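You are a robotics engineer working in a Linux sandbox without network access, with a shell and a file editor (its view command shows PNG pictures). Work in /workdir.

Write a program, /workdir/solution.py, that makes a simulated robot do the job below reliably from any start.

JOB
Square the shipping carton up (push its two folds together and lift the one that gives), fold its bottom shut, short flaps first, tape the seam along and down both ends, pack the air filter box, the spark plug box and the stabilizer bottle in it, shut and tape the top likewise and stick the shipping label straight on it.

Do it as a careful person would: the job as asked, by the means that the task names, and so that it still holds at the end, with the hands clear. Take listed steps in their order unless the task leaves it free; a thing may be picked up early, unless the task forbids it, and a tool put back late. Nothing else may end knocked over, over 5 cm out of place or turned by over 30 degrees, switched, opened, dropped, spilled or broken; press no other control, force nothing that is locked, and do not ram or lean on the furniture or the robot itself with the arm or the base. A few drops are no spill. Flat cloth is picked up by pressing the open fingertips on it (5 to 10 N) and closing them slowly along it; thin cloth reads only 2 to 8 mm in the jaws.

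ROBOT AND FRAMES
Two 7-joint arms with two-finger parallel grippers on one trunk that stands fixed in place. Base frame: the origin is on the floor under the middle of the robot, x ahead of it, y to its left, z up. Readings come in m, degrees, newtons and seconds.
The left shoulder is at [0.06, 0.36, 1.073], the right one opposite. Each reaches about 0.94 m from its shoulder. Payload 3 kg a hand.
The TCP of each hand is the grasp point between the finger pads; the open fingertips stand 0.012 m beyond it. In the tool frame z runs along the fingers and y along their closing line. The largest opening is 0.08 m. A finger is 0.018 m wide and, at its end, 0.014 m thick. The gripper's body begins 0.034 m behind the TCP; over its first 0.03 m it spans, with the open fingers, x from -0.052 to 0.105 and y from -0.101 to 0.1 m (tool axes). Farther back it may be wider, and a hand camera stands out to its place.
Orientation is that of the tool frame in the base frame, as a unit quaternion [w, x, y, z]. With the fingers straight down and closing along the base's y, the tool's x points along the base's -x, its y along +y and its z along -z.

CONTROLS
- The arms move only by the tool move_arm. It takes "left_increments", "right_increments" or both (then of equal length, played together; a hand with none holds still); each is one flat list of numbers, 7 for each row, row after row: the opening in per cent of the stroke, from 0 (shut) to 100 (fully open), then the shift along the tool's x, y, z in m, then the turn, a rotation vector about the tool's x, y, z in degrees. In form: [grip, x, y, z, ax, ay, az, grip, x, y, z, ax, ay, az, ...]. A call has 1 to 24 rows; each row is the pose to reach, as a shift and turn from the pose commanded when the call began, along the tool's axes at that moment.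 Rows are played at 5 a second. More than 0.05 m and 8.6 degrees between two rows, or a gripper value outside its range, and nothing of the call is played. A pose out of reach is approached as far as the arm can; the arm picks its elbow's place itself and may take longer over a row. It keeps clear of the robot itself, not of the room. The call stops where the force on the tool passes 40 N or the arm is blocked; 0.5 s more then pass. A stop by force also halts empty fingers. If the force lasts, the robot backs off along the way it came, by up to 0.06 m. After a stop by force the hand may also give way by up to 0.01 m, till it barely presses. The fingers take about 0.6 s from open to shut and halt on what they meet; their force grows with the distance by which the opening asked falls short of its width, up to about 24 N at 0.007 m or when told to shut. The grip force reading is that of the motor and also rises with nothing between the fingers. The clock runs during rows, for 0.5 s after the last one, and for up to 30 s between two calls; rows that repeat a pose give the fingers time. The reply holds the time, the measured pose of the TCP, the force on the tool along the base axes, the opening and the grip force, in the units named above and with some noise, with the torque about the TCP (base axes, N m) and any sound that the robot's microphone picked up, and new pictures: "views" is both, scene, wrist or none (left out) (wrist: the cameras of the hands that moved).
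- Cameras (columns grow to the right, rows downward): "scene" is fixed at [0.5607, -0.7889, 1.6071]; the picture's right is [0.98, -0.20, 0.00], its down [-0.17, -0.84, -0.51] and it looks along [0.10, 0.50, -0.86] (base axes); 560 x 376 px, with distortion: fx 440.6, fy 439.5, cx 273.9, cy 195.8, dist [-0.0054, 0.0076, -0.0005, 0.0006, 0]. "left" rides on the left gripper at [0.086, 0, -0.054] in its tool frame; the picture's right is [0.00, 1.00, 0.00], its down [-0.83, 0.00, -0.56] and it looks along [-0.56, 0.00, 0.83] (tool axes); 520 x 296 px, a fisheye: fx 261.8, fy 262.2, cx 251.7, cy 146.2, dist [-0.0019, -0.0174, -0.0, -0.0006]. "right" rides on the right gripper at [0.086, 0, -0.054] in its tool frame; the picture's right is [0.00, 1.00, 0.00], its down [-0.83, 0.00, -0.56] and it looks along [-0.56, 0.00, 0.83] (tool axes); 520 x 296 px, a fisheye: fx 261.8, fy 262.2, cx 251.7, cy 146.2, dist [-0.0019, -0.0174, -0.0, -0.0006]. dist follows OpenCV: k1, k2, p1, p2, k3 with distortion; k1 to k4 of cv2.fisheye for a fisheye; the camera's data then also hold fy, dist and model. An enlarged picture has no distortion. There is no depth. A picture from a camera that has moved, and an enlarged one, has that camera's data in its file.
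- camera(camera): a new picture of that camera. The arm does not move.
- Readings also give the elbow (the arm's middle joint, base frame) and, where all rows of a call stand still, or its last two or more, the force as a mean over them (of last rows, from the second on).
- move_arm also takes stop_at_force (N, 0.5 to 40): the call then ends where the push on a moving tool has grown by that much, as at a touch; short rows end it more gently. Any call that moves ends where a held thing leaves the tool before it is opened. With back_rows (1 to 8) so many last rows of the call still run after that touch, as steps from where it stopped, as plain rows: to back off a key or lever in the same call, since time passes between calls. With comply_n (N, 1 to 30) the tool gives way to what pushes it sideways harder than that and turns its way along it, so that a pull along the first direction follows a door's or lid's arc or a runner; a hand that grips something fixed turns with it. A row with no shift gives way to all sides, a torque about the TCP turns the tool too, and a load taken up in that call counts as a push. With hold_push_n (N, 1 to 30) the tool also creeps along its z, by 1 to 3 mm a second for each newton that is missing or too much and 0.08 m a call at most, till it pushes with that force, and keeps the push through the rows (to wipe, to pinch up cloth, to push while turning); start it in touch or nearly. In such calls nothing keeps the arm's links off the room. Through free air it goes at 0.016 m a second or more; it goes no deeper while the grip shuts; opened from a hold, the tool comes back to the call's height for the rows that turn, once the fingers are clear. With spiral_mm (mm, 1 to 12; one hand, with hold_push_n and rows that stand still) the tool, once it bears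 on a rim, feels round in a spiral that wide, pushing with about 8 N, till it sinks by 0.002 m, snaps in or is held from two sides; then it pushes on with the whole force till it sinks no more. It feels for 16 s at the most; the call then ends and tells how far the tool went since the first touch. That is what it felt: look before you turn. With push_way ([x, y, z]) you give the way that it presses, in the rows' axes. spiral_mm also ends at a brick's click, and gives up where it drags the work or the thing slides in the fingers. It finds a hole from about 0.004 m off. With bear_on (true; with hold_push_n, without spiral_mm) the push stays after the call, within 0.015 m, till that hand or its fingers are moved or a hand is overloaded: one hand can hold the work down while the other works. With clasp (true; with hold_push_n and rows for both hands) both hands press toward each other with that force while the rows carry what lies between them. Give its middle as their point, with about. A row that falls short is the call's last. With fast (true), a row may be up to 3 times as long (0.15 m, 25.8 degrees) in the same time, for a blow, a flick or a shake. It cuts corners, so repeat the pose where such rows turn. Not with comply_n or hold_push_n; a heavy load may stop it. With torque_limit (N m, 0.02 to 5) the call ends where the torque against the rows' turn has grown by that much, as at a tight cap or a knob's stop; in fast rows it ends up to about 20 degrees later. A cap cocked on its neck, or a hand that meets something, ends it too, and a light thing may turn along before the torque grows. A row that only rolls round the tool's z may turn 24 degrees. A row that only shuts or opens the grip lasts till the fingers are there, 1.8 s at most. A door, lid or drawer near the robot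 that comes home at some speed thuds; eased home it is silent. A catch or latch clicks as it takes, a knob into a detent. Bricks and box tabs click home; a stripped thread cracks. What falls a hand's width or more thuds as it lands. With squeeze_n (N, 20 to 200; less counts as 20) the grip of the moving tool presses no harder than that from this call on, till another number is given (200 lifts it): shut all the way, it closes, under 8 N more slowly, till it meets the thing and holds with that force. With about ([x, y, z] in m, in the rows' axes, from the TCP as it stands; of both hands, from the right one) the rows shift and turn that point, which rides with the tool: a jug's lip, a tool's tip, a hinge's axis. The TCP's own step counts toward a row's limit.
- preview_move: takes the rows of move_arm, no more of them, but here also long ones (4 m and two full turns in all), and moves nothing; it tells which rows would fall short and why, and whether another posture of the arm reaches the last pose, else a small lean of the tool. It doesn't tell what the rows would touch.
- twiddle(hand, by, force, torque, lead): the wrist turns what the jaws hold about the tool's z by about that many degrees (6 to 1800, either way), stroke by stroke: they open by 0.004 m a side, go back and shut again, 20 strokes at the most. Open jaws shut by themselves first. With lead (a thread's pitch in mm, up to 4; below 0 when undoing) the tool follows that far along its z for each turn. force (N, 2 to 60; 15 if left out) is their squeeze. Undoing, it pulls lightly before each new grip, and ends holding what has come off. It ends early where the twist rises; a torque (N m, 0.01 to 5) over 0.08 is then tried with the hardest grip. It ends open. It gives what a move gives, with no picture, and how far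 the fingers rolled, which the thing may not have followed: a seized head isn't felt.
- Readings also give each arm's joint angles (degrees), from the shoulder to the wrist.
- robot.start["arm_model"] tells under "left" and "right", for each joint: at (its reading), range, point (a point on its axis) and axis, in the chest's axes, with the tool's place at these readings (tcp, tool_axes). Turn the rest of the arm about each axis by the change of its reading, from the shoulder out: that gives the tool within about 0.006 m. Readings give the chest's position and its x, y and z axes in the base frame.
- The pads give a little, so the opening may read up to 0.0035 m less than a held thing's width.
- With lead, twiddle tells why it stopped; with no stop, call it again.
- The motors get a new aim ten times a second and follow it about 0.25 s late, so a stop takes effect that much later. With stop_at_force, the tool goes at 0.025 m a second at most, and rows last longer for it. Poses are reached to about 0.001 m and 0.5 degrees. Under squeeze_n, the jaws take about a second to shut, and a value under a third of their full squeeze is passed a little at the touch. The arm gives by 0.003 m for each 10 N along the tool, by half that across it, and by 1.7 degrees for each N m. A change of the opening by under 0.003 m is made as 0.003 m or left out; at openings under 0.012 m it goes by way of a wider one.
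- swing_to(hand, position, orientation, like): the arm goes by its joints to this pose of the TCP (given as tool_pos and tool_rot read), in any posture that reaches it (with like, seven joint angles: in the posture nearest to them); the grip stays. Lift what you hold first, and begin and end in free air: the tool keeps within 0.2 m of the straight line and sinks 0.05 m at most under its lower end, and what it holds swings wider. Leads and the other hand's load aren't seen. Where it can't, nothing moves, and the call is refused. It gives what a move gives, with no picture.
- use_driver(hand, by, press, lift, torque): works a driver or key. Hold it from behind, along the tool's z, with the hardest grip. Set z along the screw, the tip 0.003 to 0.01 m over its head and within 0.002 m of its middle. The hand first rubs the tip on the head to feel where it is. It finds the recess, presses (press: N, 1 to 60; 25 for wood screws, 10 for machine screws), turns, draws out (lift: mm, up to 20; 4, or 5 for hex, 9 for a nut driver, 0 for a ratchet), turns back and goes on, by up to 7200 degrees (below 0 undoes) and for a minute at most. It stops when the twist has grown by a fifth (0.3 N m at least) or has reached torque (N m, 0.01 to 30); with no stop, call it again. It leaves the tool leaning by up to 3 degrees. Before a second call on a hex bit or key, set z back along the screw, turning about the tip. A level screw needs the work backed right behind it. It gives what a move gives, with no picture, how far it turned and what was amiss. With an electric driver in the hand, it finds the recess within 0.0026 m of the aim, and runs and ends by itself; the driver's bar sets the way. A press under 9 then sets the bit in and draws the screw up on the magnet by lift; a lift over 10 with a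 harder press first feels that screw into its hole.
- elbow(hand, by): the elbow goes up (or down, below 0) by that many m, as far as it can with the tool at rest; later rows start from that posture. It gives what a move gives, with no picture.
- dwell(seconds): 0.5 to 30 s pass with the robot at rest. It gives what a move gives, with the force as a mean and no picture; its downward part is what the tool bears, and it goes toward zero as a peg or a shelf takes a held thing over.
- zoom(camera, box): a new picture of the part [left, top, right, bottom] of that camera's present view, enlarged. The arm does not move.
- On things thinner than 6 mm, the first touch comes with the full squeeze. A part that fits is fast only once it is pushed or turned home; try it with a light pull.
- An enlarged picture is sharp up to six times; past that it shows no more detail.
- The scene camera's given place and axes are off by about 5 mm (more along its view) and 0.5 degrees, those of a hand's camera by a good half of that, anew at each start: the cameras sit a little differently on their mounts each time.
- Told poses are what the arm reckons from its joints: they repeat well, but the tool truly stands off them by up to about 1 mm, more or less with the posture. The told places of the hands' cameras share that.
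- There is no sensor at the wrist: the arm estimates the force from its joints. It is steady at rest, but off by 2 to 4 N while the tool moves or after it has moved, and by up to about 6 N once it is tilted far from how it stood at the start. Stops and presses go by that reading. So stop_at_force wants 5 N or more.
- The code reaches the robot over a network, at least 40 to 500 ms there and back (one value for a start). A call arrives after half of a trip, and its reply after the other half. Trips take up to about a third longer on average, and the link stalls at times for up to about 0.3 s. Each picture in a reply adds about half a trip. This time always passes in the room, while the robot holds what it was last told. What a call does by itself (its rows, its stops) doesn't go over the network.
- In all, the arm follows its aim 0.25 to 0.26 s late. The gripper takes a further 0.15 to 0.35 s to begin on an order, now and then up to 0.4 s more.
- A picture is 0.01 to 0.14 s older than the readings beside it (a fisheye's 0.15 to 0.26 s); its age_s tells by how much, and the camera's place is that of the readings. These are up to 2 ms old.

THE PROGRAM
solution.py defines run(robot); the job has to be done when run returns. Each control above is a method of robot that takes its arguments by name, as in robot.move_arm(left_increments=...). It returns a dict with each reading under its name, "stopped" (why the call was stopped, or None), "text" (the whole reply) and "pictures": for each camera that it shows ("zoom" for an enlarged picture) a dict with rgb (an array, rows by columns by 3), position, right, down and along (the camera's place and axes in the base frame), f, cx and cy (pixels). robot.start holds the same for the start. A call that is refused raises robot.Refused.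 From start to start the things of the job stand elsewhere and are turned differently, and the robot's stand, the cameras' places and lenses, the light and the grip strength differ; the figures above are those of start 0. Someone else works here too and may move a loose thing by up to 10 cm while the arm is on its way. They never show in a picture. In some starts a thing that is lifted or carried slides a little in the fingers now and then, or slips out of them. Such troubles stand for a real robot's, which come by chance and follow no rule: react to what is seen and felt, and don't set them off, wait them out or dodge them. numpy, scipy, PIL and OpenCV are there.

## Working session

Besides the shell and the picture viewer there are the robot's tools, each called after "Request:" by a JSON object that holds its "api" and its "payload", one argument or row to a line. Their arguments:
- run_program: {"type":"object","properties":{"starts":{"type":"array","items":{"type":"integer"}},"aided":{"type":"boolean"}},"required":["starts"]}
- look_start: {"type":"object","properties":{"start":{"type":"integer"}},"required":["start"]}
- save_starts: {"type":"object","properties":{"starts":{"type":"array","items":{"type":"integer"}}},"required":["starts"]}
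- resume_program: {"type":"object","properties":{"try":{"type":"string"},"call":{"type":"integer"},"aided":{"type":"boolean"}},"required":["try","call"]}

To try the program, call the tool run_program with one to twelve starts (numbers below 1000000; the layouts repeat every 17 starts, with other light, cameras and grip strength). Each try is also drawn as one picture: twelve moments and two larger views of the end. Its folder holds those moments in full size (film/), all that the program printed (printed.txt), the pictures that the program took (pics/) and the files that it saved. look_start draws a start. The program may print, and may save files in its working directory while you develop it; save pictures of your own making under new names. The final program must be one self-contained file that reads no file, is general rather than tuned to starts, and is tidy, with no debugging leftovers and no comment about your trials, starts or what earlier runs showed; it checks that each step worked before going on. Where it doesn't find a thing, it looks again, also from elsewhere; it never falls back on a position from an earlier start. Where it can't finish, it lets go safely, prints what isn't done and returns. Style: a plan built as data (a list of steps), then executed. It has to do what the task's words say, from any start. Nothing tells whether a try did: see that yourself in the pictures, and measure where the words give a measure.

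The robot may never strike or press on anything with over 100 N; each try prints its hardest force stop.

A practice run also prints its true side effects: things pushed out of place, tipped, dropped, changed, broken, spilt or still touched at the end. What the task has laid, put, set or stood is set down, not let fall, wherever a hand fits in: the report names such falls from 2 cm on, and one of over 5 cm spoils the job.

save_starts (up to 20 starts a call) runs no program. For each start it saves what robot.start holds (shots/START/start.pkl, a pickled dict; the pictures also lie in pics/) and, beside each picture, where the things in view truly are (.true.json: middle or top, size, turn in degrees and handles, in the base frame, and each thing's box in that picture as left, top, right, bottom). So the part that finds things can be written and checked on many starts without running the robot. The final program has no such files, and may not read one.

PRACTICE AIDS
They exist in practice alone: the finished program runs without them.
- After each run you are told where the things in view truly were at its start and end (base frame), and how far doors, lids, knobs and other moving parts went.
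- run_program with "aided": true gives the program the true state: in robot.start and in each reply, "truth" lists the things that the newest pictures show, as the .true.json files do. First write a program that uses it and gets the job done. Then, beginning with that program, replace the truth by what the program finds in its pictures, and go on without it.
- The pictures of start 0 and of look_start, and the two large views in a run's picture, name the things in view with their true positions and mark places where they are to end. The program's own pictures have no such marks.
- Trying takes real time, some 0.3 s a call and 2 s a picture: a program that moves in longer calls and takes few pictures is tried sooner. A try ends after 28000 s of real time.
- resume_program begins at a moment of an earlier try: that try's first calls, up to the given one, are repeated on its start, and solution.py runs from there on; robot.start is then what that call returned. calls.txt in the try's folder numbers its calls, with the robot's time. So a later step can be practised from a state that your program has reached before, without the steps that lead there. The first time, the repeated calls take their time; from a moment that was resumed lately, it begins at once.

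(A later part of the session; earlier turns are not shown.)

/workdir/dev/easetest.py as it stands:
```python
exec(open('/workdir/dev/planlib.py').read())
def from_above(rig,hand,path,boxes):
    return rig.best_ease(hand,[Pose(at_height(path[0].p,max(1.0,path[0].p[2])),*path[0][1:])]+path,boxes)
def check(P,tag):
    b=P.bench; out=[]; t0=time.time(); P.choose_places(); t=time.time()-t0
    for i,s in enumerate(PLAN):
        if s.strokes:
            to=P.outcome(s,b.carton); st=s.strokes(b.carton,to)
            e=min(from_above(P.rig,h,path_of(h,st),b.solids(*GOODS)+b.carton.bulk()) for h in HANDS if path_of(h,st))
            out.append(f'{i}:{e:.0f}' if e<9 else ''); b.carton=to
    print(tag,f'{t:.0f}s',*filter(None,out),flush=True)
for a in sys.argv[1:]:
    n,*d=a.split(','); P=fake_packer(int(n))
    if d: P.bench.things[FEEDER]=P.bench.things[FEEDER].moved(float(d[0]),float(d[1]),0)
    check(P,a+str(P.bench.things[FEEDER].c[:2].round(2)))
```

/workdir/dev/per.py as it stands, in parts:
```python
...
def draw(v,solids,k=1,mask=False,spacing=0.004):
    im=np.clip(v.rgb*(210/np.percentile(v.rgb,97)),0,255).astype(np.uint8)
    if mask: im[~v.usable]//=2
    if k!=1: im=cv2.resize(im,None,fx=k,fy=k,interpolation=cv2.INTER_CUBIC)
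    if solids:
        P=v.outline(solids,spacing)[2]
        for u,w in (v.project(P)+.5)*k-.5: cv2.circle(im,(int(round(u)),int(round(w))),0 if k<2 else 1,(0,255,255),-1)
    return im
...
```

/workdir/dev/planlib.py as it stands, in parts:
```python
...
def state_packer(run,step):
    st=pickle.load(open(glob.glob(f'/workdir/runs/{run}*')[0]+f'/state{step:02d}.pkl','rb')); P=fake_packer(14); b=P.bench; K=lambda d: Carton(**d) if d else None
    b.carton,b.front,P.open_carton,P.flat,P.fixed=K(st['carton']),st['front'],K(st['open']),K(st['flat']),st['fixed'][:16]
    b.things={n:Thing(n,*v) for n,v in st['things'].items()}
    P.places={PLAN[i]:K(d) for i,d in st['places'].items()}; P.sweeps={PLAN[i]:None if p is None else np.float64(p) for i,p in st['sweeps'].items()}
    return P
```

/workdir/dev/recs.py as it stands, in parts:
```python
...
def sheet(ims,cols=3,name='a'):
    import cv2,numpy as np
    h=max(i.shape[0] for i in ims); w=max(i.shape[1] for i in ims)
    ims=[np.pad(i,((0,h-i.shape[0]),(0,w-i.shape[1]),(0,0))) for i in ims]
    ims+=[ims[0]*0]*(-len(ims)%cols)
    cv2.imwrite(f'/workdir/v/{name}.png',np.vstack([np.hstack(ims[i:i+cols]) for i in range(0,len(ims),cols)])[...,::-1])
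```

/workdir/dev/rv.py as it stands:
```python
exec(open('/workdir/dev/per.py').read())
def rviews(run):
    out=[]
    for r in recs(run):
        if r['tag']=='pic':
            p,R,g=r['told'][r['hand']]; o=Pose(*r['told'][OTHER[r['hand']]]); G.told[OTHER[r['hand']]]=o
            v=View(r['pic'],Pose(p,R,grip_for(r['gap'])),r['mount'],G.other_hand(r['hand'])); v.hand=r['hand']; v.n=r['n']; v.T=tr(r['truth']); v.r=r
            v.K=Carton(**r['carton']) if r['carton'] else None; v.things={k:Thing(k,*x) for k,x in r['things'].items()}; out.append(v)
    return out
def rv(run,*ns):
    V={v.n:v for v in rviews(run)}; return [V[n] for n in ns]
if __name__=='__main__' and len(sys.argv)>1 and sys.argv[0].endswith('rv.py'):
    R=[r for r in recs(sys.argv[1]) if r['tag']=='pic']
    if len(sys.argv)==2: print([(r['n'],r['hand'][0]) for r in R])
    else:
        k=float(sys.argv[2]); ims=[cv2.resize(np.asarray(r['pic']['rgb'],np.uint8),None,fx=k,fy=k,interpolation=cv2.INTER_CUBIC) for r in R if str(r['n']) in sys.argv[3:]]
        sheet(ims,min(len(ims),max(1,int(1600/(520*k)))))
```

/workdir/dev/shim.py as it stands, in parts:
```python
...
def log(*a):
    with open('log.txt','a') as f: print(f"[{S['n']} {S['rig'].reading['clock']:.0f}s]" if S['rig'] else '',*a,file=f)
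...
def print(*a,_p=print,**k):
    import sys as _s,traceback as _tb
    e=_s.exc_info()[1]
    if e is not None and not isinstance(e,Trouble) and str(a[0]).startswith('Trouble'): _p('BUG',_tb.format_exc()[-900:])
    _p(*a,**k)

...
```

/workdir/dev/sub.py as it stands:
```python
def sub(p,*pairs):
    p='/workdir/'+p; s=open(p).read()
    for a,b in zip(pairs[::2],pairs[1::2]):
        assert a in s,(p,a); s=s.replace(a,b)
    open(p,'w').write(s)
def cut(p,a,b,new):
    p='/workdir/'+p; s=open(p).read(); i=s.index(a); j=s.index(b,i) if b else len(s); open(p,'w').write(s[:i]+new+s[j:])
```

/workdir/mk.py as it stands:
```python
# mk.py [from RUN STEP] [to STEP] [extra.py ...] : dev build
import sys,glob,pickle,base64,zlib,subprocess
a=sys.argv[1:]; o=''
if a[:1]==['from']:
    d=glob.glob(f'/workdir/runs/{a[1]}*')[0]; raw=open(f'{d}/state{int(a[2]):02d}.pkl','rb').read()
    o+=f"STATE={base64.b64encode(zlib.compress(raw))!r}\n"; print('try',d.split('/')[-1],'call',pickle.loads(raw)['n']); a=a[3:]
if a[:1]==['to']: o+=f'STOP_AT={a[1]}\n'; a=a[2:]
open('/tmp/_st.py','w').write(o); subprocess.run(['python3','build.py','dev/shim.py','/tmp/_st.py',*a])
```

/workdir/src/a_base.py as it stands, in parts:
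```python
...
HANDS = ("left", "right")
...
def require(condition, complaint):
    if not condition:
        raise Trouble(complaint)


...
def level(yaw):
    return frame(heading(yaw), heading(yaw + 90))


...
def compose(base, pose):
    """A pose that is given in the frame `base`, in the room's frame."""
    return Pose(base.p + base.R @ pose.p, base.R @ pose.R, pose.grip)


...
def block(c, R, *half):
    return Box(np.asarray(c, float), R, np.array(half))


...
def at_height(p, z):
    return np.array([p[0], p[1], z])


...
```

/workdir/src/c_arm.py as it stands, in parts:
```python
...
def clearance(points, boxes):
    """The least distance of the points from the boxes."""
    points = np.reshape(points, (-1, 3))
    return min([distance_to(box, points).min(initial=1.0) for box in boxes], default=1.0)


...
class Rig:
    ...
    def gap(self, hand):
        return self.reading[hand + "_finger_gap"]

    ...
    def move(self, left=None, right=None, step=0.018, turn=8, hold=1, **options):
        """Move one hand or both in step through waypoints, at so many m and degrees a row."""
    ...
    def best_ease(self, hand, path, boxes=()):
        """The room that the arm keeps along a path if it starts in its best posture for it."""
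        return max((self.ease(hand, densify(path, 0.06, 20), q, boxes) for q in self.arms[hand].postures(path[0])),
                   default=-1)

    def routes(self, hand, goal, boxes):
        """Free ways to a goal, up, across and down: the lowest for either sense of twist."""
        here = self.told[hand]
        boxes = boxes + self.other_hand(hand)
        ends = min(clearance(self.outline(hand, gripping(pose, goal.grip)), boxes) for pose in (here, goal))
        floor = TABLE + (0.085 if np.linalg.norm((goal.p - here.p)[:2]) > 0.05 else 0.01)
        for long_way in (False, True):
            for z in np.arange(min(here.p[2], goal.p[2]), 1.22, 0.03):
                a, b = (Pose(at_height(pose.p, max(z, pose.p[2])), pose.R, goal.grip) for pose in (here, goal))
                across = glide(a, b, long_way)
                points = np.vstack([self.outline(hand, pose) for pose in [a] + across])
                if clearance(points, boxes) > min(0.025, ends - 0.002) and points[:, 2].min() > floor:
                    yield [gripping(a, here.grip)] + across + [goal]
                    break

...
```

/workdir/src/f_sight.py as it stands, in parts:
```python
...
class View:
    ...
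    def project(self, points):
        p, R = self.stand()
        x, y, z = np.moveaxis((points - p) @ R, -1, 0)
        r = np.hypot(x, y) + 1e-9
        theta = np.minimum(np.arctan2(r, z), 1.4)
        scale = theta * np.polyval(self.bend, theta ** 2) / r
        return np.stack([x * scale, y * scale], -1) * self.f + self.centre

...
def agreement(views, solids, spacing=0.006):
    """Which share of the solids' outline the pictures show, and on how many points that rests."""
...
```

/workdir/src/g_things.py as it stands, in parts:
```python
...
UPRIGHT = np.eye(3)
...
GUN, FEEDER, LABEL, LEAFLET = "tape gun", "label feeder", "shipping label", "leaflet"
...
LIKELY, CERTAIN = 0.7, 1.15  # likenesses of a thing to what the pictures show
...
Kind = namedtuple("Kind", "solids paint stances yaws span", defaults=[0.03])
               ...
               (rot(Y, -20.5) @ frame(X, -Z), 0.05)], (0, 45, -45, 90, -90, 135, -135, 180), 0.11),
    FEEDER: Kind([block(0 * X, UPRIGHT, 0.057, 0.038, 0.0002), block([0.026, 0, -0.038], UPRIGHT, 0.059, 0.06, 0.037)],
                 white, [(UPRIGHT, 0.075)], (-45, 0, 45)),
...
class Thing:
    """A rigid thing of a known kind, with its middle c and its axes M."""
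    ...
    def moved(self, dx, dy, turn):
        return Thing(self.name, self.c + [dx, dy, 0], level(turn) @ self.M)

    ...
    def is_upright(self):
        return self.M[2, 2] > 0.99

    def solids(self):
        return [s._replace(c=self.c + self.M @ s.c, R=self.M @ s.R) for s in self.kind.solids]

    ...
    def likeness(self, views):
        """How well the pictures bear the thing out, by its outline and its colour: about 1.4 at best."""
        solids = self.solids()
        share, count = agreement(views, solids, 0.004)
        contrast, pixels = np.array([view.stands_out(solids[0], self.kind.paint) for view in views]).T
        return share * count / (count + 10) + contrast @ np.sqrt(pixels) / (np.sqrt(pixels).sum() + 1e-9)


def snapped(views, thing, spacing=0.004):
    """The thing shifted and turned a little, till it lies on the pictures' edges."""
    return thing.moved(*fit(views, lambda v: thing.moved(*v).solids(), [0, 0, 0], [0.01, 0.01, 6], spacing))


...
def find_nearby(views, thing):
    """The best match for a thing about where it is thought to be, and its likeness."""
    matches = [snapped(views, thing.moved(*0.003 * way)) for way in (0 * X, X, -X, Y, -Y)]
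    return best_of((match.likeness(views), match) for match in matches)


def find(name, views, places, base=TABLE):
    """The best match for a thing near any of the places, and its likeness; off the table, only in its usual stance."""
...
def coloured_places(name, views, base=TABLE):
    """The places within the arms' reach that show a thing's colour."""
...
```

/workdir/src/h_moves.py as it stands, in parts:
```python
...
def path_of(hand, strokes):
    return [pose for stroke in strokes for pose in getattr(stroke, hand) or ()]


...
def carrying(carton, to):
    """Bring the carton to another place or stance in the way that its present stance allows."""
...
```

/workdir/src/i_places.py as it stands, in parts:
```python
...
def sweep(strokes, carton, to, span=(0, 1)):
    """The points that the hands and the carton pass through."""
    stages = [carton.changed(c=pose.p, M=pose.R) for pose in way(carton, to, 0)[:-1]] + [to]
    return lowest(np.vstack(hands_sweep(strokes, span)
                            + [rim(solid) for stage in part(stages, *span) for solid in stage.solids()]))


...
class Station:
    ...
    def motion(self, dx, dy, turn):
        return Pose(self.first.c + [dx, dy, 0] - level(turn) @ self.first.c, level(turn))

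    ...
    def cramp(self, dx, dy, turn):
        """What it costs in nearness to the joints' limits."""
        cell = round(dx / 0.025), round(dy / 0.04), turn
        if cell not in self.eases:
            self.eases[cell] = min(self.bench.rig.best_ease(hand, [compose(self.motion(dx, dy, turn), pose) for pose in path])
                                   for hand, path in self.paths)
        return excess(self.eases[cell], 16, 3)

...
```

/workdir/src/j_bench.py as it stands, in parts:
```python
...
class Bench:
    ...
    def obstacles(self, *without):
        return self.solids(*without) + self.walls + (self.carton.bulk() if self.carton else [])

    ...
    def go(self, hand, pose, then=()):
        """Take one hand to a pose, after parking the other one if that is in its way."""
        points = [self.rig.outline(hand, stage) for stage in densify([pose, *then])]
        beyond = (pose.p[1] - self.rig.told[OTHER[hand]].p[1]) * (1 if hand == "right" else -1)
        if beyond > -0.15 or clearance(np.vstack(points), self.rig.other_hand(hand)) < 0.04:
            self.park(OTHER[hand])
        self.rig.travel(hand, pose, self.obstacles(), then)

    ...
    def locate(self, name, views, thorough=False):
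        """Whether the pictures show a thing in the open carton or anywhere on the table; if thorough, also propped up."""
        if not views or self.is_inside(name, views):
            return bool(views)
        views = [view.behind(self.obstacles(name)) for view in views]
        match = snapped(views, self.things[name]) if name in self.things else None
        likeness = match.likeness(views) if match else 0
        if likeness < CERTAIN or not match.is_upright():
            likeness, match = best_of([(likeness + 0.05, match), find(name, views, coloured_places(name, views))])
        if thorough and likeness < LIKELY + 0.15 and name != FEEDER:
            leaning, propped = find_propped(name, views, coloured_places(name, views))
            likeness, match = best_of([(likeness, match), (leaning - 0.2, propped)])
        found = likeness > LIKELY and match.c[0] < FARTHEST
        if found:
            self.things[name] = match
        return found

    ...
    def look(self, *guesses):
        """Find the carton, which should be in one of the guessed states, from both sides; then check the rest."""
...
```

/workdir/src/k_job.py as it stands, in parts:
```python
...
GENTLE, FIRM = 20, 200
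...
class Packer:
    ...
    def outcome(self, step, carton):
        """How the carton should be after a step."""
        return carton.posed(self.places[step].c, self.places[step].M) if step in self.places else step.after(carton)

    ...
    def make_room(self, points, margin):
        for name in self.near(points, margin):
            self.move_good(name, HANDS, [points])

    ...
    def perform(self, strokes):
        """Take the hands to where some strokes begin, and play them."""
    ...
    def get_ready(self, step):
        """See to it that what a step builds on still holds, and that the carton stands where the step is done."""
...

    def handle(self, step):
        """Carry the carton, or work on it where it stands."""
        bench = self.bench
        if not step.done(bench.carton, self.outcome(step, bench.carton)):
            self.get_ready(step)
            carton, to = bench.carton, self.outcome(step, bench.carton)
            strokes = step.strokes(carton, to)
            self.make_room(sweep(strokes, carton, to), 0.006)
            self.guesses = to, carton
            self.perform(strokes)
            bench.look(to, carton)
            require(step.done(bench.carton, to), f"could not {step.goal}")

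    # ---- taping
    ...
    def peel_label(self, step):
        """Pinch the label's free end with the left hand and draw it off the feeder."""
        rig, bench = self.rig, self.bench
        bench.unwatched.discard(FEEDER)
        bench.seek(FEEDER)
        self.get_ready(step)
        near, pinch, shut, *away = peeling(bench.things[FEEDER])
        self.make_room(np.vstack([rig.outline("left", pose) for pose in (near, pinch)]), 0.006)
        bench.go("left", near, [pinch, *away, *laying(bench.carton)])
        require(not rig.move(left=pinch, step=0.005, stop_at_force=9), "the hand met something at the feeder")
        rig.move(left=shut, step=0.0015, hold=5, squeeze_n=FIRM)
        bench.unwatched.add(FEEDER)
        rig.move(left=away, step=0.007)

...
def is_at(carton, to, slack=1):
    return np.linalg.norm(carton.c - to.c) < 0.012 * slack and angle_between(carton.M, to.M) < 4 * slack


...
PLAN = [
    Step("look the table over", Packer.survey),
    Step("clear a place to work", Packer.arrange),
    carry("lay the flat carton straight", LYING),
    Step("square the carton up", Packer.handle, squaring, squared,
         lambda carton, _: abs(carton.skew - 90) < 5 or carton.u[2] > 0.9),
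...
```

```bash
cd /workdir && cat > /tmp/f62.py <<'E'
exec(open('/workdir/dev/rv.py').read().split("if __name__")[0])
V=rv('099_start62',463,464); ims=[]
est=Thing(FEEDER,[0.8605,0.1144,0.815],level(28)); true=Thing(FEEDER,[0.852,0.109,0.815],level(28))
for v in V:
    u,w=v.project(true.c).astype(int)
    for s in (None,est.solids(),true.solids()):
        im=draw(v,s,4); ims.append(im[max(0,w-65)*4:max(0,w-65)*4+520,max(0,u-65)*4:max(0,u-65)*4+520])
sheet(ims,3)
for t in est,true:
    s=snapped(V,t); print(t.c,round(t.likeness(V),2),'->',s.c.round(4),round(s.likeness(V),2))
print(find(FEEDER,V,coloured_places(FEEDER,V))[1].c)
E
python3 /tmp/f62.py
```

```text
Traceback (most recent call last):
  File "/tmp/f62.py", line 2, in <module>
    V=rv('099_start62',463,464); ims=[]
  File "<string>", line 11, in rv
KeyError: 463
```

View /workdir/v/a.png

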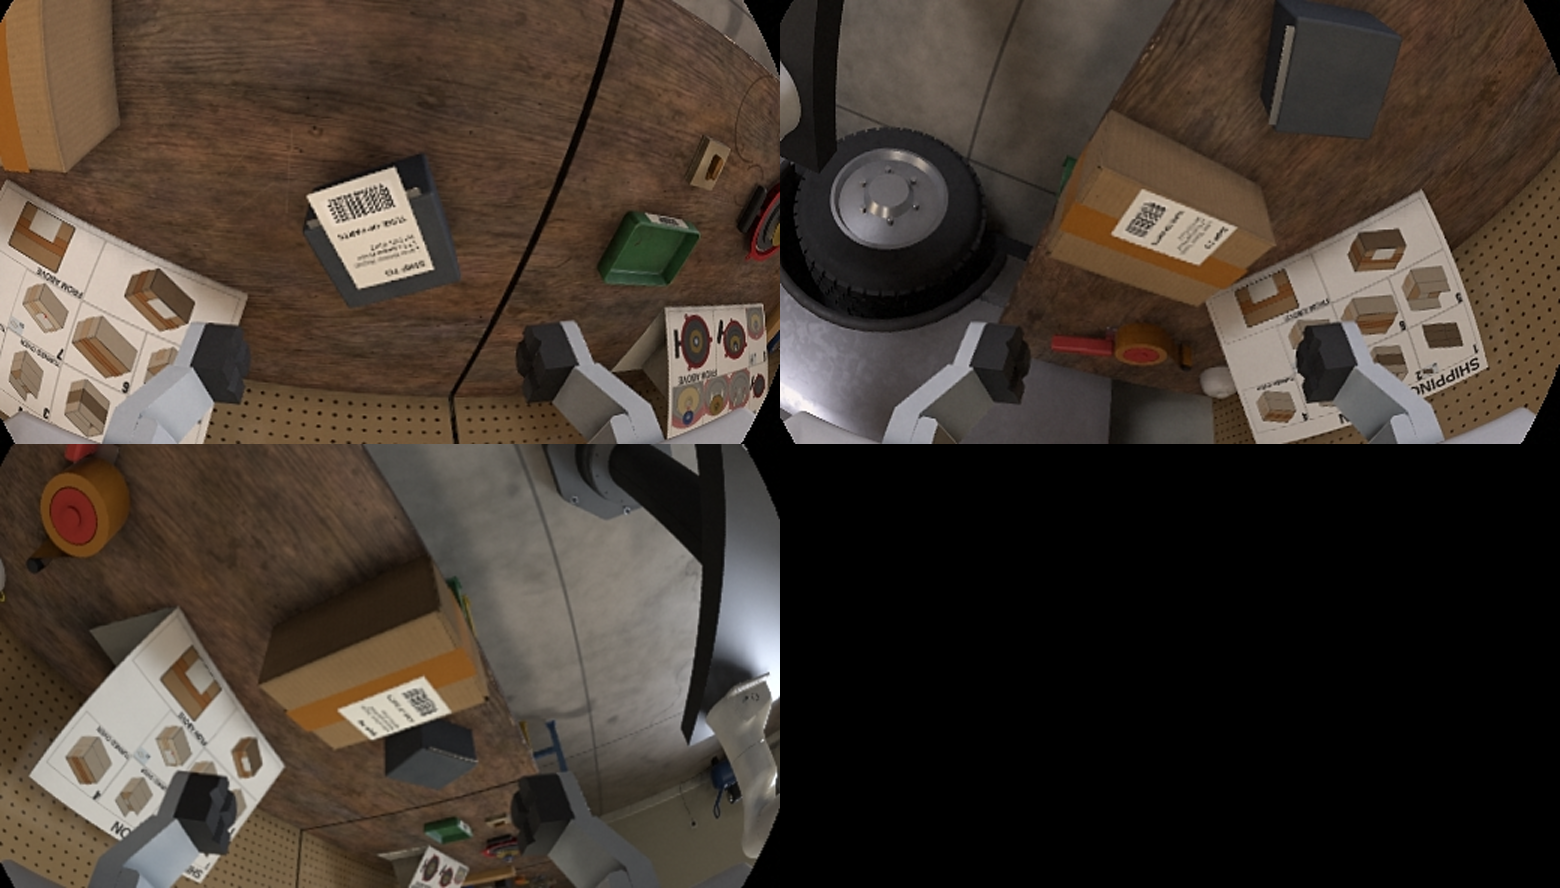

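```bash
cd /workdir && sed -i 's/463,464/462,464/' /tmp/f62.py && python3 dev/rv.py 099_start62 | tail -c 200 && python3 /tmp/f62.py
```

```text
, 'l'), (389, 'r'), (400, 'l'), (401, 'r'), (403, 'r'), (412, 'l'), (454, 'l'), (455, 'r'), (457, 'r'), (460, 'r'), (462, 'l'), (464, 'l'), (483, 'l'), (484, 'r'), (491, 'l'), (492, 'r'), (494, 'r')]
[0.861 0.114 0.815] 1.31 -> [0.861 0.114 0.815] 1.3
[0.852 0.109 0.815] 1.6 -> [0.851 0.11  0.815] 1.63
[0.851 0.109 0.815]
```

View /workdir/v/a.png

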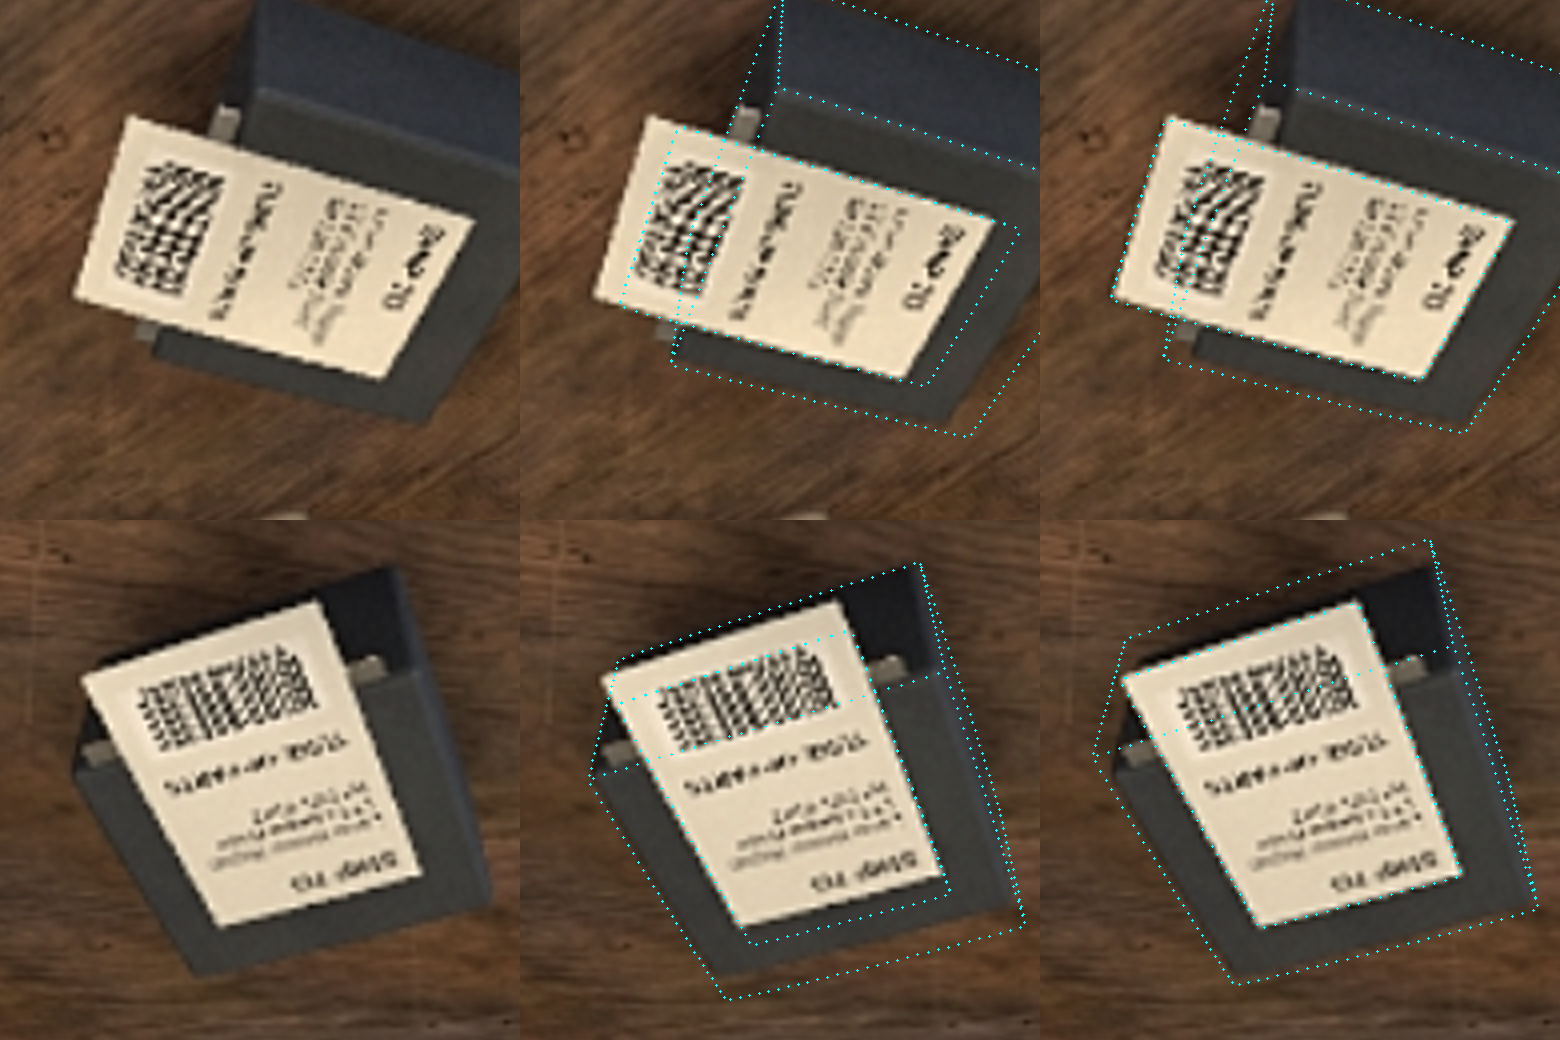

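```bash
cd /workdir && cat > /tmp/fd.py <<'E'
exec(open('/workdir/dev/rv.py').read().split("if __name__")[0])
import json,re
def truth(n):
    T={}
    for f in glob.glob(f'/workdir/shots/{n%17}/pics/*.true.json'):
        d=json.load(open(f))
        for t in d['things'] if isinstance(d,dict) else d: T[t['name']]=t
    return T
for run in sorted(glob.glob('/workdir/runs/09[349]_start*')):
    n=int(run.split('start')[1]); T=truth(n); st=pickle.load(open(run+'/state01.pkl','rb')); o=[]
    for name,(c,M) in st['things'].items():
        t=T.get({GUN:'red tape gun',FEEDER:'shipping label'}.get(name,name))
        if t and 'centre' in t and name!=LEAFLET: o.append(f"{name[:3]} {np.linalg.norm((c-t['centre'])[:2])*1000:.0f}")
    print(run[-11:],*o,sep=' | ')
for run,n in (('099_start62',62),('099_start57',57),('099_start52',52),('099_start55',55),('094_start49',49)):
    t=truth(n).get('shipping label')
    if not t: continue
    th=Thing(FEEDER,t['centre'],level(t['yaw']+90)); lines=open(f'/workdir/runs/{run}/log.txt').read().split('== 23')[1]
    last=int(re.search(r'\[(\d+) \S+\s+sought',lines).group(1)); V=[v for v in rviews(run) if last-3<=v.n<=last]
    def model(v):
        k=th.moved(*v[:3]); S=[block(0*X,UPRIGHT,.057,.038,.0002),block([(v[3]+v[4])/2,0,-.038],UPRIGHT,(v[4]-v[3])/2,v[5],.037)]
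        return [s._replace(c=k.c+k.M@s.c,R=k.M@s.R) for s in S]
    best=max(((agreement(V,model(v),.004)[0],v) for v in ([0,0,0,a,b,w] for a in (-.027,-.025,-.023) for b in (.081,.083,.085) for w in (.056,.058,.06))),key=lambda m:m[0])
    print(run,len(V),best)
E
python3 /tmp/fd.py
```

```text
093_start36 | lab 2 | air 1 | spa 0 | sta 1
093_start37 | lab 2 | air 1 | spa 2 | sta 0
093_start38 | lab 2 | air 1 | spa 1 | sta 1
093_start39 | lab 1 | air 1 | spa 4 | sta 1
093_start40 | lab 1 | air 1 | spa 0 | sta 1
093_start41 | lab 3 | air 2 | spa 2 | sta 1
093_start42 | lab 2 | air 1 | spa 1 | sta 1
093_start43 | lab 1 | air 2 | spa 4 | sta 1
094_start44 | lab 1 | air 1 | spa 1 | sta 1
094_start45 | lab 2 | air 1 | spa 1 | sta 1
094_start46 | lab 3 | air 2 | spa 3 | sta 2
094_start47 | lab 3 | air 1 | spa 2 | sta 1
094_start48 | lab 2 | air 1 | spa 1 | sta 1
094_start49 | lab 3 | air 0 | spa 2 | sta 1
094_start50 | lab 2 | air 0 | spa 0 | sta 1
094_start51 | lab 0 | air 1 | spa 2 | sta 1
099_start52 | lab 3 | air 2 | spa 1 | sta 1
099_start53 | lab 1 | air 1 | spa 1 | sta 1
099_start54 | lab 2 | air 2 | spa 2 | sta 2
099_start55 | lab 1 | air 1 | spa 1 | sta 1
099_start56 | lab 1 | air 1 | spa 1 | sta 1
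099_start57 | lab 2 | air 3 | spa 0 | sta 2
099_start62 | lab 9 | air 1 | spa 0 | sta 0
099_start65 | lab 2 | air 1 | spa 1 | sta 1
099_start62 2 (np.float64(0.8413186214450333), [0, 0, 0, -0.023, 0.083, 0.058])
099_start57 2 (np.float64(0.7997334279532452), [0, 0, 0, -0.023, 0.081, 0.058])
099_start52 2 (np.float64(0.7090955810552132), [0, 0, 0, -0.025, 0.083, 0.06])
099_start55 2 (np.float64(0.8333509613268284), [0, 0, 0, -0.023, 0.081, 0.058])
094_start49 2 (np.float64(0.8383385390511675), [0, 0, 0, -0.025, 0.081, 0.058])
```

```bash
cd /workdir && cat > dev/ends.py <<'E'
import sys,glob,cv2,numpy as np
ims=[]
for run in sorted(r for a in sys.argv[1:] for r in glob.glob(f'/workdir/runs/{a}*')):
    f=sorted(glob.glob(run+'/film/*.png')); a,b=(cv2.resize(cv2.imread(x),(400,250),interpolation=cv2.INTER_AREA) for x in (f[0],f[-1]))
    cv2.putText(a,run.split('/')[-1],(4,16),0,.55,(0,255,255),2); ims.append(np.hstack([a,b]))
while len(ims)%2: ims.append(0*ims[0])
cv2.imwrite('/workdir/v/ends.png',np.vstack([np.hstack(ims[i:i+2]) for i in range(0,len(ims),2)]))
E
python3 dev/ends.py 099; grep -h "in jaws" runs/099_*/log.txt | awk '{print $(NF-1)}' | sort -n | tail -8 | tr '\n' ' '
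```

```text
3.5 3.8 3.9 3.9 4.0 4.0 4.7 5.2 
```

View /workdir/v/ends.png

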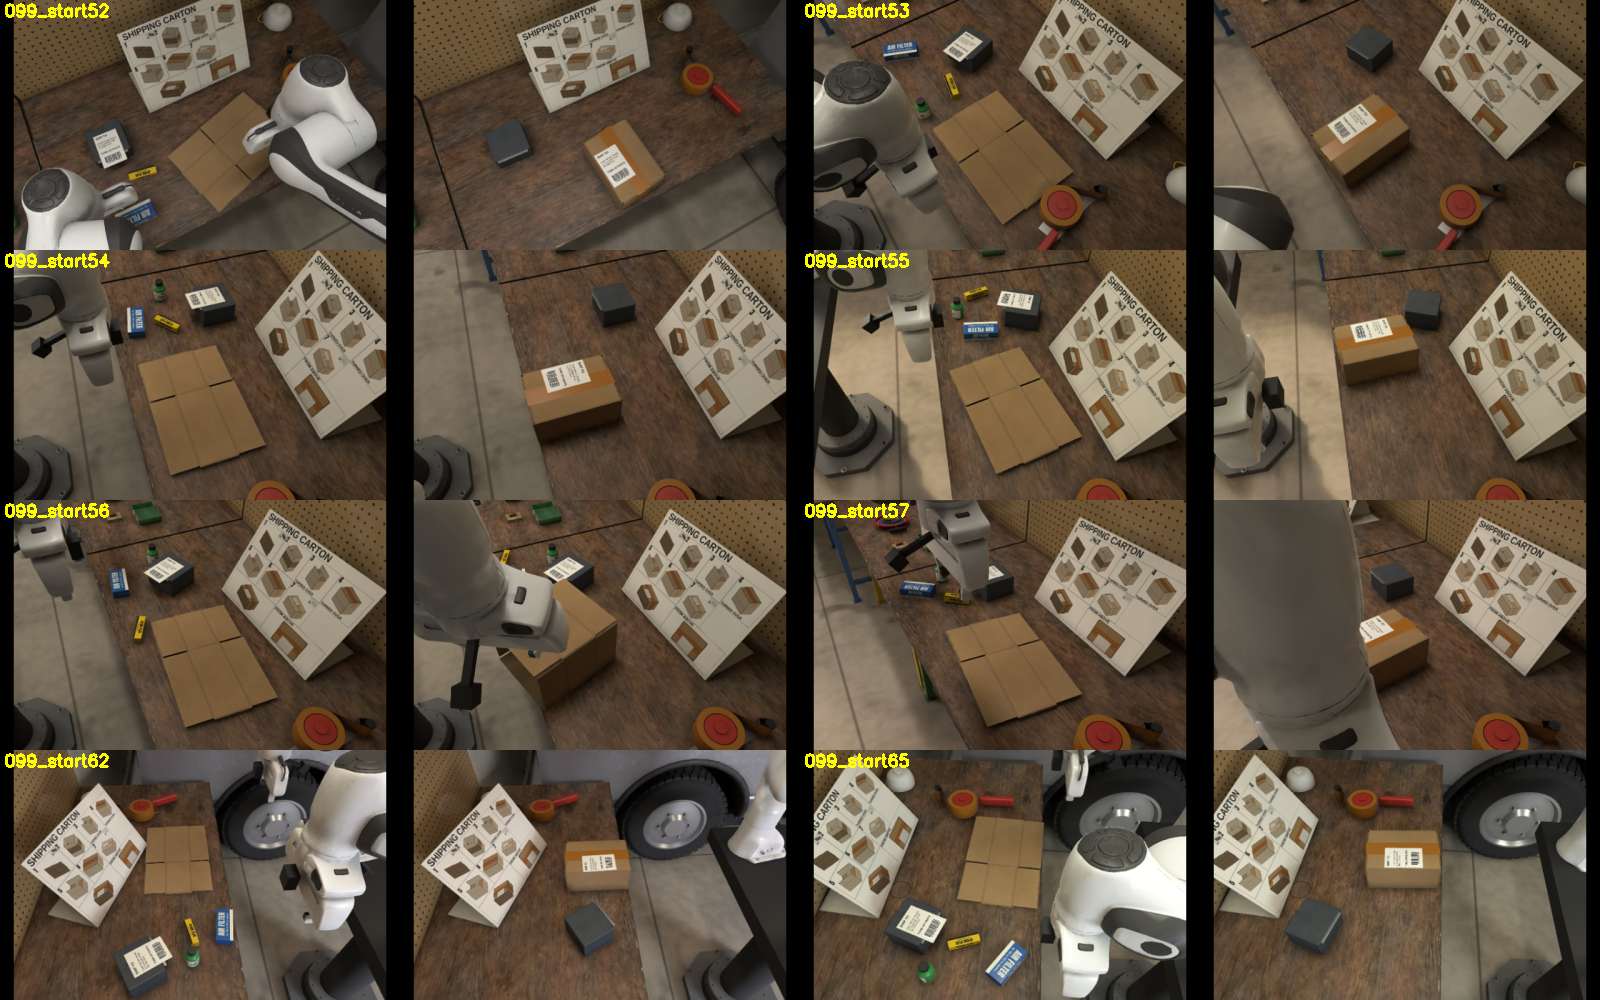

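```bash
cd /workdir && cat > /tmp/ed.py <<'E'
exec(open('dev/sub.py').read())
sub('src/g_things.py',
"""    FEEDER: Kind([block(0 * X, UPRIGHT, 0.057, 0.038, 0.0002), block([0.026, 0, -0.038], UPRIGHT, 0.059, 0.06, 0.037)],""",
"""    FEEDER: Kind([block(0 * X, UPRIGHT, 0.057, 0.038, 0.0006), block([0.029, 0, -0.038], UPRIGHT, 0.053, 0.058, 0.037)],""")
sub('src/j_bench.py',
"""        match = snapped(views, self.things[name]) if name in self.things else None
        likeness = match.likeness(views) if match else 0
""",
"""        likeness, match = find_nearby(views, self.things[name]) if name in self.things else (0, None)
""")
sub('src/c_arm.py',
"""    def routes(self, hand, goal, boxes):""",
"""    def ease_from_above(self, hand, path, boxes=()):
        \"\"\"The same, if the hand has to come down to the path first.\"\"\"
        return self.best_ease(hand, [path[0]._replace(p=at_height(path[0].p, max(path[0].p[2], 1.0))), *path], boxes)

    def routes(self, hand, goal, boxes):""")
sub('src/i_places.py',
"""            self.eases[cell] = min(self.bench.rig.best_ease(hand, [compose(self.motion(dx, dy, turn), pose) for pose in path])
                                   for hand, path in self.paths)""",
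"""            motion = self.motion(dx, dy, turn)
            self.eases[cell] = min(self.bench.rig.ease_from_above(hand, [compose(motion, pose) for pose in path])
                                   for hand, path in self.paths)""")
sub('src/k_job.py',
"""    def handle(self, step):
        \"\"\"Carry the carton, or work on it where it stands.\"\"\"
        bench = self.bench
        if not step.done(bench.carton, self.outcome(step, bench.carton)):
            self.get_ready(step)
            carton, to = bench.carton, self.outcome(step, bench.carton)
            strokes = step.strokes(carton, to)
            self.make_room(sweep(strokes, carton, to), 0.006)
            self.guesses = to, carton
            self.perform(strokes)
            bench.look(to, carton)
            require(step.done(bench.carton, to), f"could not {step.goal}")
""",
"""    def can_carry(self, to):
        \"\"\"Whether the arms can follow the carton to a place.\"\"\"
        strokes, boxes = carrying(self.bench.carton, to), self.bench.obstacles(*GOODS)
        return all(self.rig.ease_from_above(hand, path_of(hand, strokes), boxes) > 2 for hand in HANDS if path_of(hand, strokes))

    def stopover(self, to):
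        \"\"\"Where to set down a carton that cannot be carried to its place in one go.\"\"\"
        carton, fixed = self.bench.carton, self.bench.solids(*GOODS)
        shifts = sorted(itertools.product((0, 0.04), (0, 0.045, -0.045, 0.09, -0.09), (0, 10, -10)),
                        key=lambda shift: np.linalg.norm(np.multiply(shift, [1, 1, 0.005])))
        return next((stop for stop in (to.moved(*shift) for shift in shifts[1:]) if not is_at(carton, stop, 2)
                     and clearance(sweep(carrying(carton, stop), carton, stop), fixed) > 0.008 and self.can_carry(stop)), to)

    def handle(self, step):
        \"\"\"Carry the carton, or work on it where it stands.\"\"\"
        bench = self.bench
        if not step.done(bench.carton, self.outcome(step, bench.carton)):
            self.get_ready(step)
            carton, goal = bench.carton, self.outcome(step, bench.carton)
            to = self.stopover(goal) if step.strokes is carrying and not self.can_carry(goal) else goal
            strokes = step.strokes(carton, to)
            self.make_room(sweep(strokes, carton, to), 0.006)
            self.guesses = to, carton
            self.perform(strokes)
            bench.look(to, carton)
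            require(step.done(bench.carton, goal), f"could not {step.goal}")
""",
"""        rig.move(left=shut, step=0.0015, hold=5, squeeze_n=FIRM)
""",
"""        rig.move(left=shut, step=0.0015, hold=5, squeeze_n=FIRM)
        require(rig.gap("left") < 0.002, "the jaws hold more than the label")
""")
E
python3 /tmp/ed.py && cat > /tmp/fd.py <<'E'
exec(open('/workdir/dev/rv.py').read().split("if __name__")[0])
import json,re
def truth(n):
    T={}
    for f in glob.glob(f'/workdir/shots/{n%17}/pics/*.true.json'):
        d=json.load(open(f))
        for t in d['things'] if isinstance(d,dict) else d: T[t['name']]=t
    return T
for run in sorted(glob.glob('/workdir/runs/09[49]_start*')):
    n=int(run.split('start')[1]); t=truth(n)['shipping label']; th=Thing(FEEDER,t['centre'],level(t['yaw']+90)); run=run.split('/')[-1]
    A=rviews(run); o=[run]
    V=A[:7]; l,m=find(FEEDER,V,coloured_places(FEEDER,V)); o+=[f'survey {l:.2f}',((m.c-th.c)@th.M*1000).round()[:2]]
    lines=open(f'/workdir/runs/{run}/log.txt').read().split('== 23')
    if len(lines)>1:
        last=int(re.search(r'\[(\d+) \S+\s+sought',lines[1]).group(1)); V=[v for v in A if last-3<=v.n<=last]
        for d in (0,.005,.01,.015,-.008):
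            l,m=find_nearby(V,th.moved(*d*th.M[:2,0],0)); o+=[f'{l:.2f}:{(m.c-th.c)@th.M[:,0]*1000:.0f}']
    print(*o)
E
python3 /tmp/fd.py
```

```text
094_start44 survey 1.68 [1. 1.]
094_start45 survey 1.59 [ 5. -1.]
094_start46 survey 1.73 [-6. -4.] 1.79:-1 1.79:-1 1.79:-1 1.28:10 1.79:-1
094_start47 survey 1.66 [-3. -3.] 1.77:-1 1.77:-1 1.77:-1 1.77:-1 1.78:-1
094_start48 survey 1.57 [-2. -6.] 1.75:-1 1.75:-1 1.75:-1 1.31:8 1.75:-1
094_start49 survey 1.42 [-1. -6.] 1.84:-1 1.84:-1 1.84:-1 1.35:10 1.84:-1
094_start50 survey 1.59 [ 2. -0.] 1.78:-0 1.78:-0 1.78:-0 1.28:10 1.78:-0
094_start51 survey 1.59 [ 1. -1.] 1.74:0 1.74:0 1.76:0 1.28:11 1.75:0
099_start52 survey 1.68 [ 2. -0.] 1.77:-2 1.77:-2 1.77:-2 1.28:9 1.77:-2
099_start53 survey 1.52 [3. 3.] 1.78:-1 1.78:-1 1.78:-1 1.31:10 1.78:-1
099_start54 survey 1.77 [0. 1.] 1.80:-0 1.80:-0 1.80:-0 1.31:10 1.80:-0
099_start55 survey 1.56 [-2. -2.] 1.81:-0 1.81:-0 1.81:-0 1.35:10 1.81:-0
099_start56 survey 1.45 [-1.  4.]
099_start57 survey 1.66 [-4. -1.] 1.81:-1 1.81:-1 1.81:-1 1.30:10 1.81:-1
099_start62 survey 1.76 [ 1. -0.] 1.75:0 1.75:0 1.75:0 1.21:11 1.75:0
099_start65 survey 1.59 [-1. -1.] 1.74:-2 1.74:-2 1.74:-2 1.30:9 1.74:-2
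```

```bash
cd /workdir && cat > /tmp/t56.py <<'E'
exec(open('/workdir/dev/planlib.py').read())
P=state_packer('099_start56',4); b=P.bench; to=P.outcome(PLAN[4],b.carton)
print(P.can_carry(to)); t=time.time(); s=P.stopover(to); print(s.c,s.yaw,to.c,time.time()-t); b.carton=s; print(P.can_carry(to))
for run in sorted(glob.glob('/workdir/runs/099_start*')):
    run=run.split('/')[-1]; o=[]
    for i,st in enumerate(PLAN):
        if st.strokes is carrying and glob.glob(f'/workdir/runs/{run}/state{i:02d}.pkl'):
            P=state_packer(run,i); o.append(f'{i}:{int(P.can_carry(P.outcome(st,P.bench.carton)))}')
    print(run,*o)
E
python3 /tmp/t56.py
```

```text
False
[ 0.66  -0.36   0.867] -90.00000000000001 [ 0.62  -0.36   0.867] 0.25438737869262695
True
099_start52 2:1 4:1 6:1 9:1 10:1 12:1 18:1 20:1
099_start53 2:1 4:1 6:1 9:1 10:1 12:1 18:1 20:1
099_start54 2:1 4:1 6:1 9:1 10:1 12:1 18:1 20:1
099_start55 2:1 4:1 6:1 9:1 10:1 12:1 18:1 20:1
099_start56 2:1 4:0
099_start57 2:1 4:1 6:1 9:1 10:1 12:1 18:1 20:1
099_start62 2:1 4:1 6:1 9:1 10:1 12:1 18:1 20:1
099_start65 2:1 4:1 6:1 9:1 10:1 12:1 18:1 20:1
```

```bash
cd /workdir && cat > /tmp/ed.py <<'E'
exec(open('dev/sub.py').read())
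sub('src/j_bench.py',"if likeness < CERTAIN or not match.is_upright():","if thorough or likeness < CERTAIN or not match.is_upright():")
E
python3 /tmp/ed.py; grep -n "thorough" src/*.py; (python3 dev/easetest.py 0 2 4 5 7 9 > /tmp/e1.txt 2>&1 &  python3 dev/easetest.py 10 15 16 0,-0.04,-0.03 15,-0.05,0 5,0,-0.07 > /tmp/e2.txt 2>&1; wait); cat /tmp/e1.txt /tmp/e2.txt; python3 mk.py from 099_start56 4 to 6
```

```text
src/j_bench.py:95:    def locate(self, name, views, thorough=False):
src/j_bench.py:96:        """Whether the pictures show a thing in the open carton or anywhere on the table; if thorough, also propped up."""
src/j_bench.py:101:        if thorough or likeness < CERTAIN or not match.is_upright():
src/j_bench.py:103:        if thorough and likeness < LIKELY + 0.15 and name != FEEDER:
src/j_bench.py:159:                if not self.locate(name, self.views_of(target, self.obstacles(name)), thorough=True):
0[ 0.72 -0.08] 31s
2[0.84 0.06] 21s
4[ 0.82 -0.07] 11s
5[0.75 0.01] 21s
7[ 0.88 -0.01] 19s
9[0.79 0.02] 12s
10[ 0.85 -0.03] 13s
15[ 0.79 -0.08] 11s 8:9
16[0.85 0.02] 17s
0,-0.04,-0.03[ 0.68 -0.11] 33s 3:5 8:9
15,-0.05,0[ 0.74 -0.08] 20s
5,0,-0.07[ 0.75 -0.06] 22s 4:-1 8:9
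2539 lines
try 099_start56 call 64
```

Request:
{"api": "resume_program", "payload": {
  "try": "099_start56",
  "call": 64
}}

```text
start 56: the program ran to its end; ended at 318 s after 46 calls; force stops 0; side effects: none; picture: runs/100_start56/film.png
truly, at the start (base frame, m): shipping carton middle [0.759, -0.254, 0.742], turned -94.0 degrees; air filter box middle [0.601, 0.07, 0.756], turned 82.0 degrees; shipping carton inside top [0.715, -0.25, 0.818], turned -94.0 degrees; spark plug box middle [0.604, -0.158, 0.753], turned -117.0 degrees; stabilizer bottle middle [0.753, 0.154, 0.779], turned 19.0 degrees; shipping label middle [0.748, 0.011, 0.815], turned -66.0 degrees; shipping carton front bottom flap middle [0.671, -0.247, 0.742], turned to 0.0 degrees (shut 90.0, open 0.0); shipping carton left bottom flap middle [0.677, -0.212, 0.748], turned to 0.0 degrees (shut 90.0, open 0.0); label feeder middle [0.772, 0.021, 0.777], turned -66.0 degrees; shipping carton back bottom flap middle [0.659, -0.396, 0.751], turned to 0.0 degrees (shut 90.0, open 0.0); shipping carton right bottom flap middle [0.66, -0.432, 0.744], turned to -0.0 degrees (shut 90.0, open 0.0); shipping carton left wall middle [0.762, -0.219, 0.748], turned to 2.0 degrees (shut 90.0, open 0.0)
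truly, at the end (base frame, m): shipping carton middle [0.542, -0.363, 0.866], turned -90.0 degrees; air filter box middle [0.601, 0.07, 0.756], turned 82.0 degrees; shipping carton inside top [0.619, -0.363, 0.911], turned -90.0 degrees; spark plug box middle [0.584, 0.226, 0.753], turned -115.0 degrees; stabilizer bottle middle [0.753, 0.154, 0.779], turned 19.0 degrees; shipping label middle [0.748, 0.011, 0.815], turned -66.0 degrees; shipping carton front bottom flap middle [0.541, -0.363, 0.955], turned to -1.5 degrees (shut 90.0, open 0.0); shipping carton right bottom flap middle [0.619, -0.437, 0.915], turned to 87.7 degrees (shut 90.0, open 0.0); shipping carton left bottom flap middle [0.619, -0.29, 0.916], turned to 85.5 degrees (shut 90.0, open 0.0); shipping carton right wall middle [0.619, -0.475, 0.866], turned to 89.9 degrees (shut 90.0, open 0.0); shipping carton left wall middle [0.619, -0.252, 0.866], turned to 89.9 degrees (shut 90.0, open 0.0); shipping carton back bottom flap middle [0.696, -0.363, 0.955], turned to 0.1 degrees (shut 90.0, open 0.0); shipping carton right top flap middle [0.619, -0.475, 0.782], turned to -0.0 degrees (shut 90.0, open 0.0); shipping carton left top flap middle [0.619, -0.252, 0.782], turned to 0.0 degrees (shut 90.0, open 0.0); shipping carton back wall middle [0.696, -0.363, 0.866], turned to 90.1 degrees (shut 90.0, open 0.0); shipping carton front top flap middle [0.542, -0.363, 0.778], turned to 0.4 degrees (shut 90.0, open 0.0)
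truly, parts that move: shipping carton front bottom flap turns from 90 (shut) to 0 (open) degrees: 0 at the start, -1.9 to 0 on the way, -1.5 at the end; shipping carton left bottom flap turns from 90 (shut) to 0 (open) degrees: 0 at the start, 0 to 141 on the way, 85.5 at the end; shipping carton back bottom flap turns from 90 (shut) to 0 (open) degrees: 0 at the start, 0 to 0.1 on the way, 0.1 at the end; shipping carton right bottom flap turns from 90 (shut) to 0 (open) degrees: -0 at the start, -0 to 144.6 on the way, 87.7 at the end; shipping carton left wall turns from 90 (shut) to 0 (open) degrees: 2 at the start, 2 to 134.8 on the way, 89.9 at the end; shipping carton back wall turns from 90 (shut) to 0 (open) degrees: 178 at the start, 45.2 to 178 on the way, 90.1 at the end; shipping carton right wall turns from 90 (shut) to 0 (open) degrees: 2 at the start, 2 to 134.8 on the way, 89.9 at the end; shipping carton back top flap turns from 90 (shut) to 0 (open) degrees: 0 at the start, 0 to 0.2 on the way, 0.2 at the end
Trouble with 'stand it bottom up': could not stand it bottom up
```

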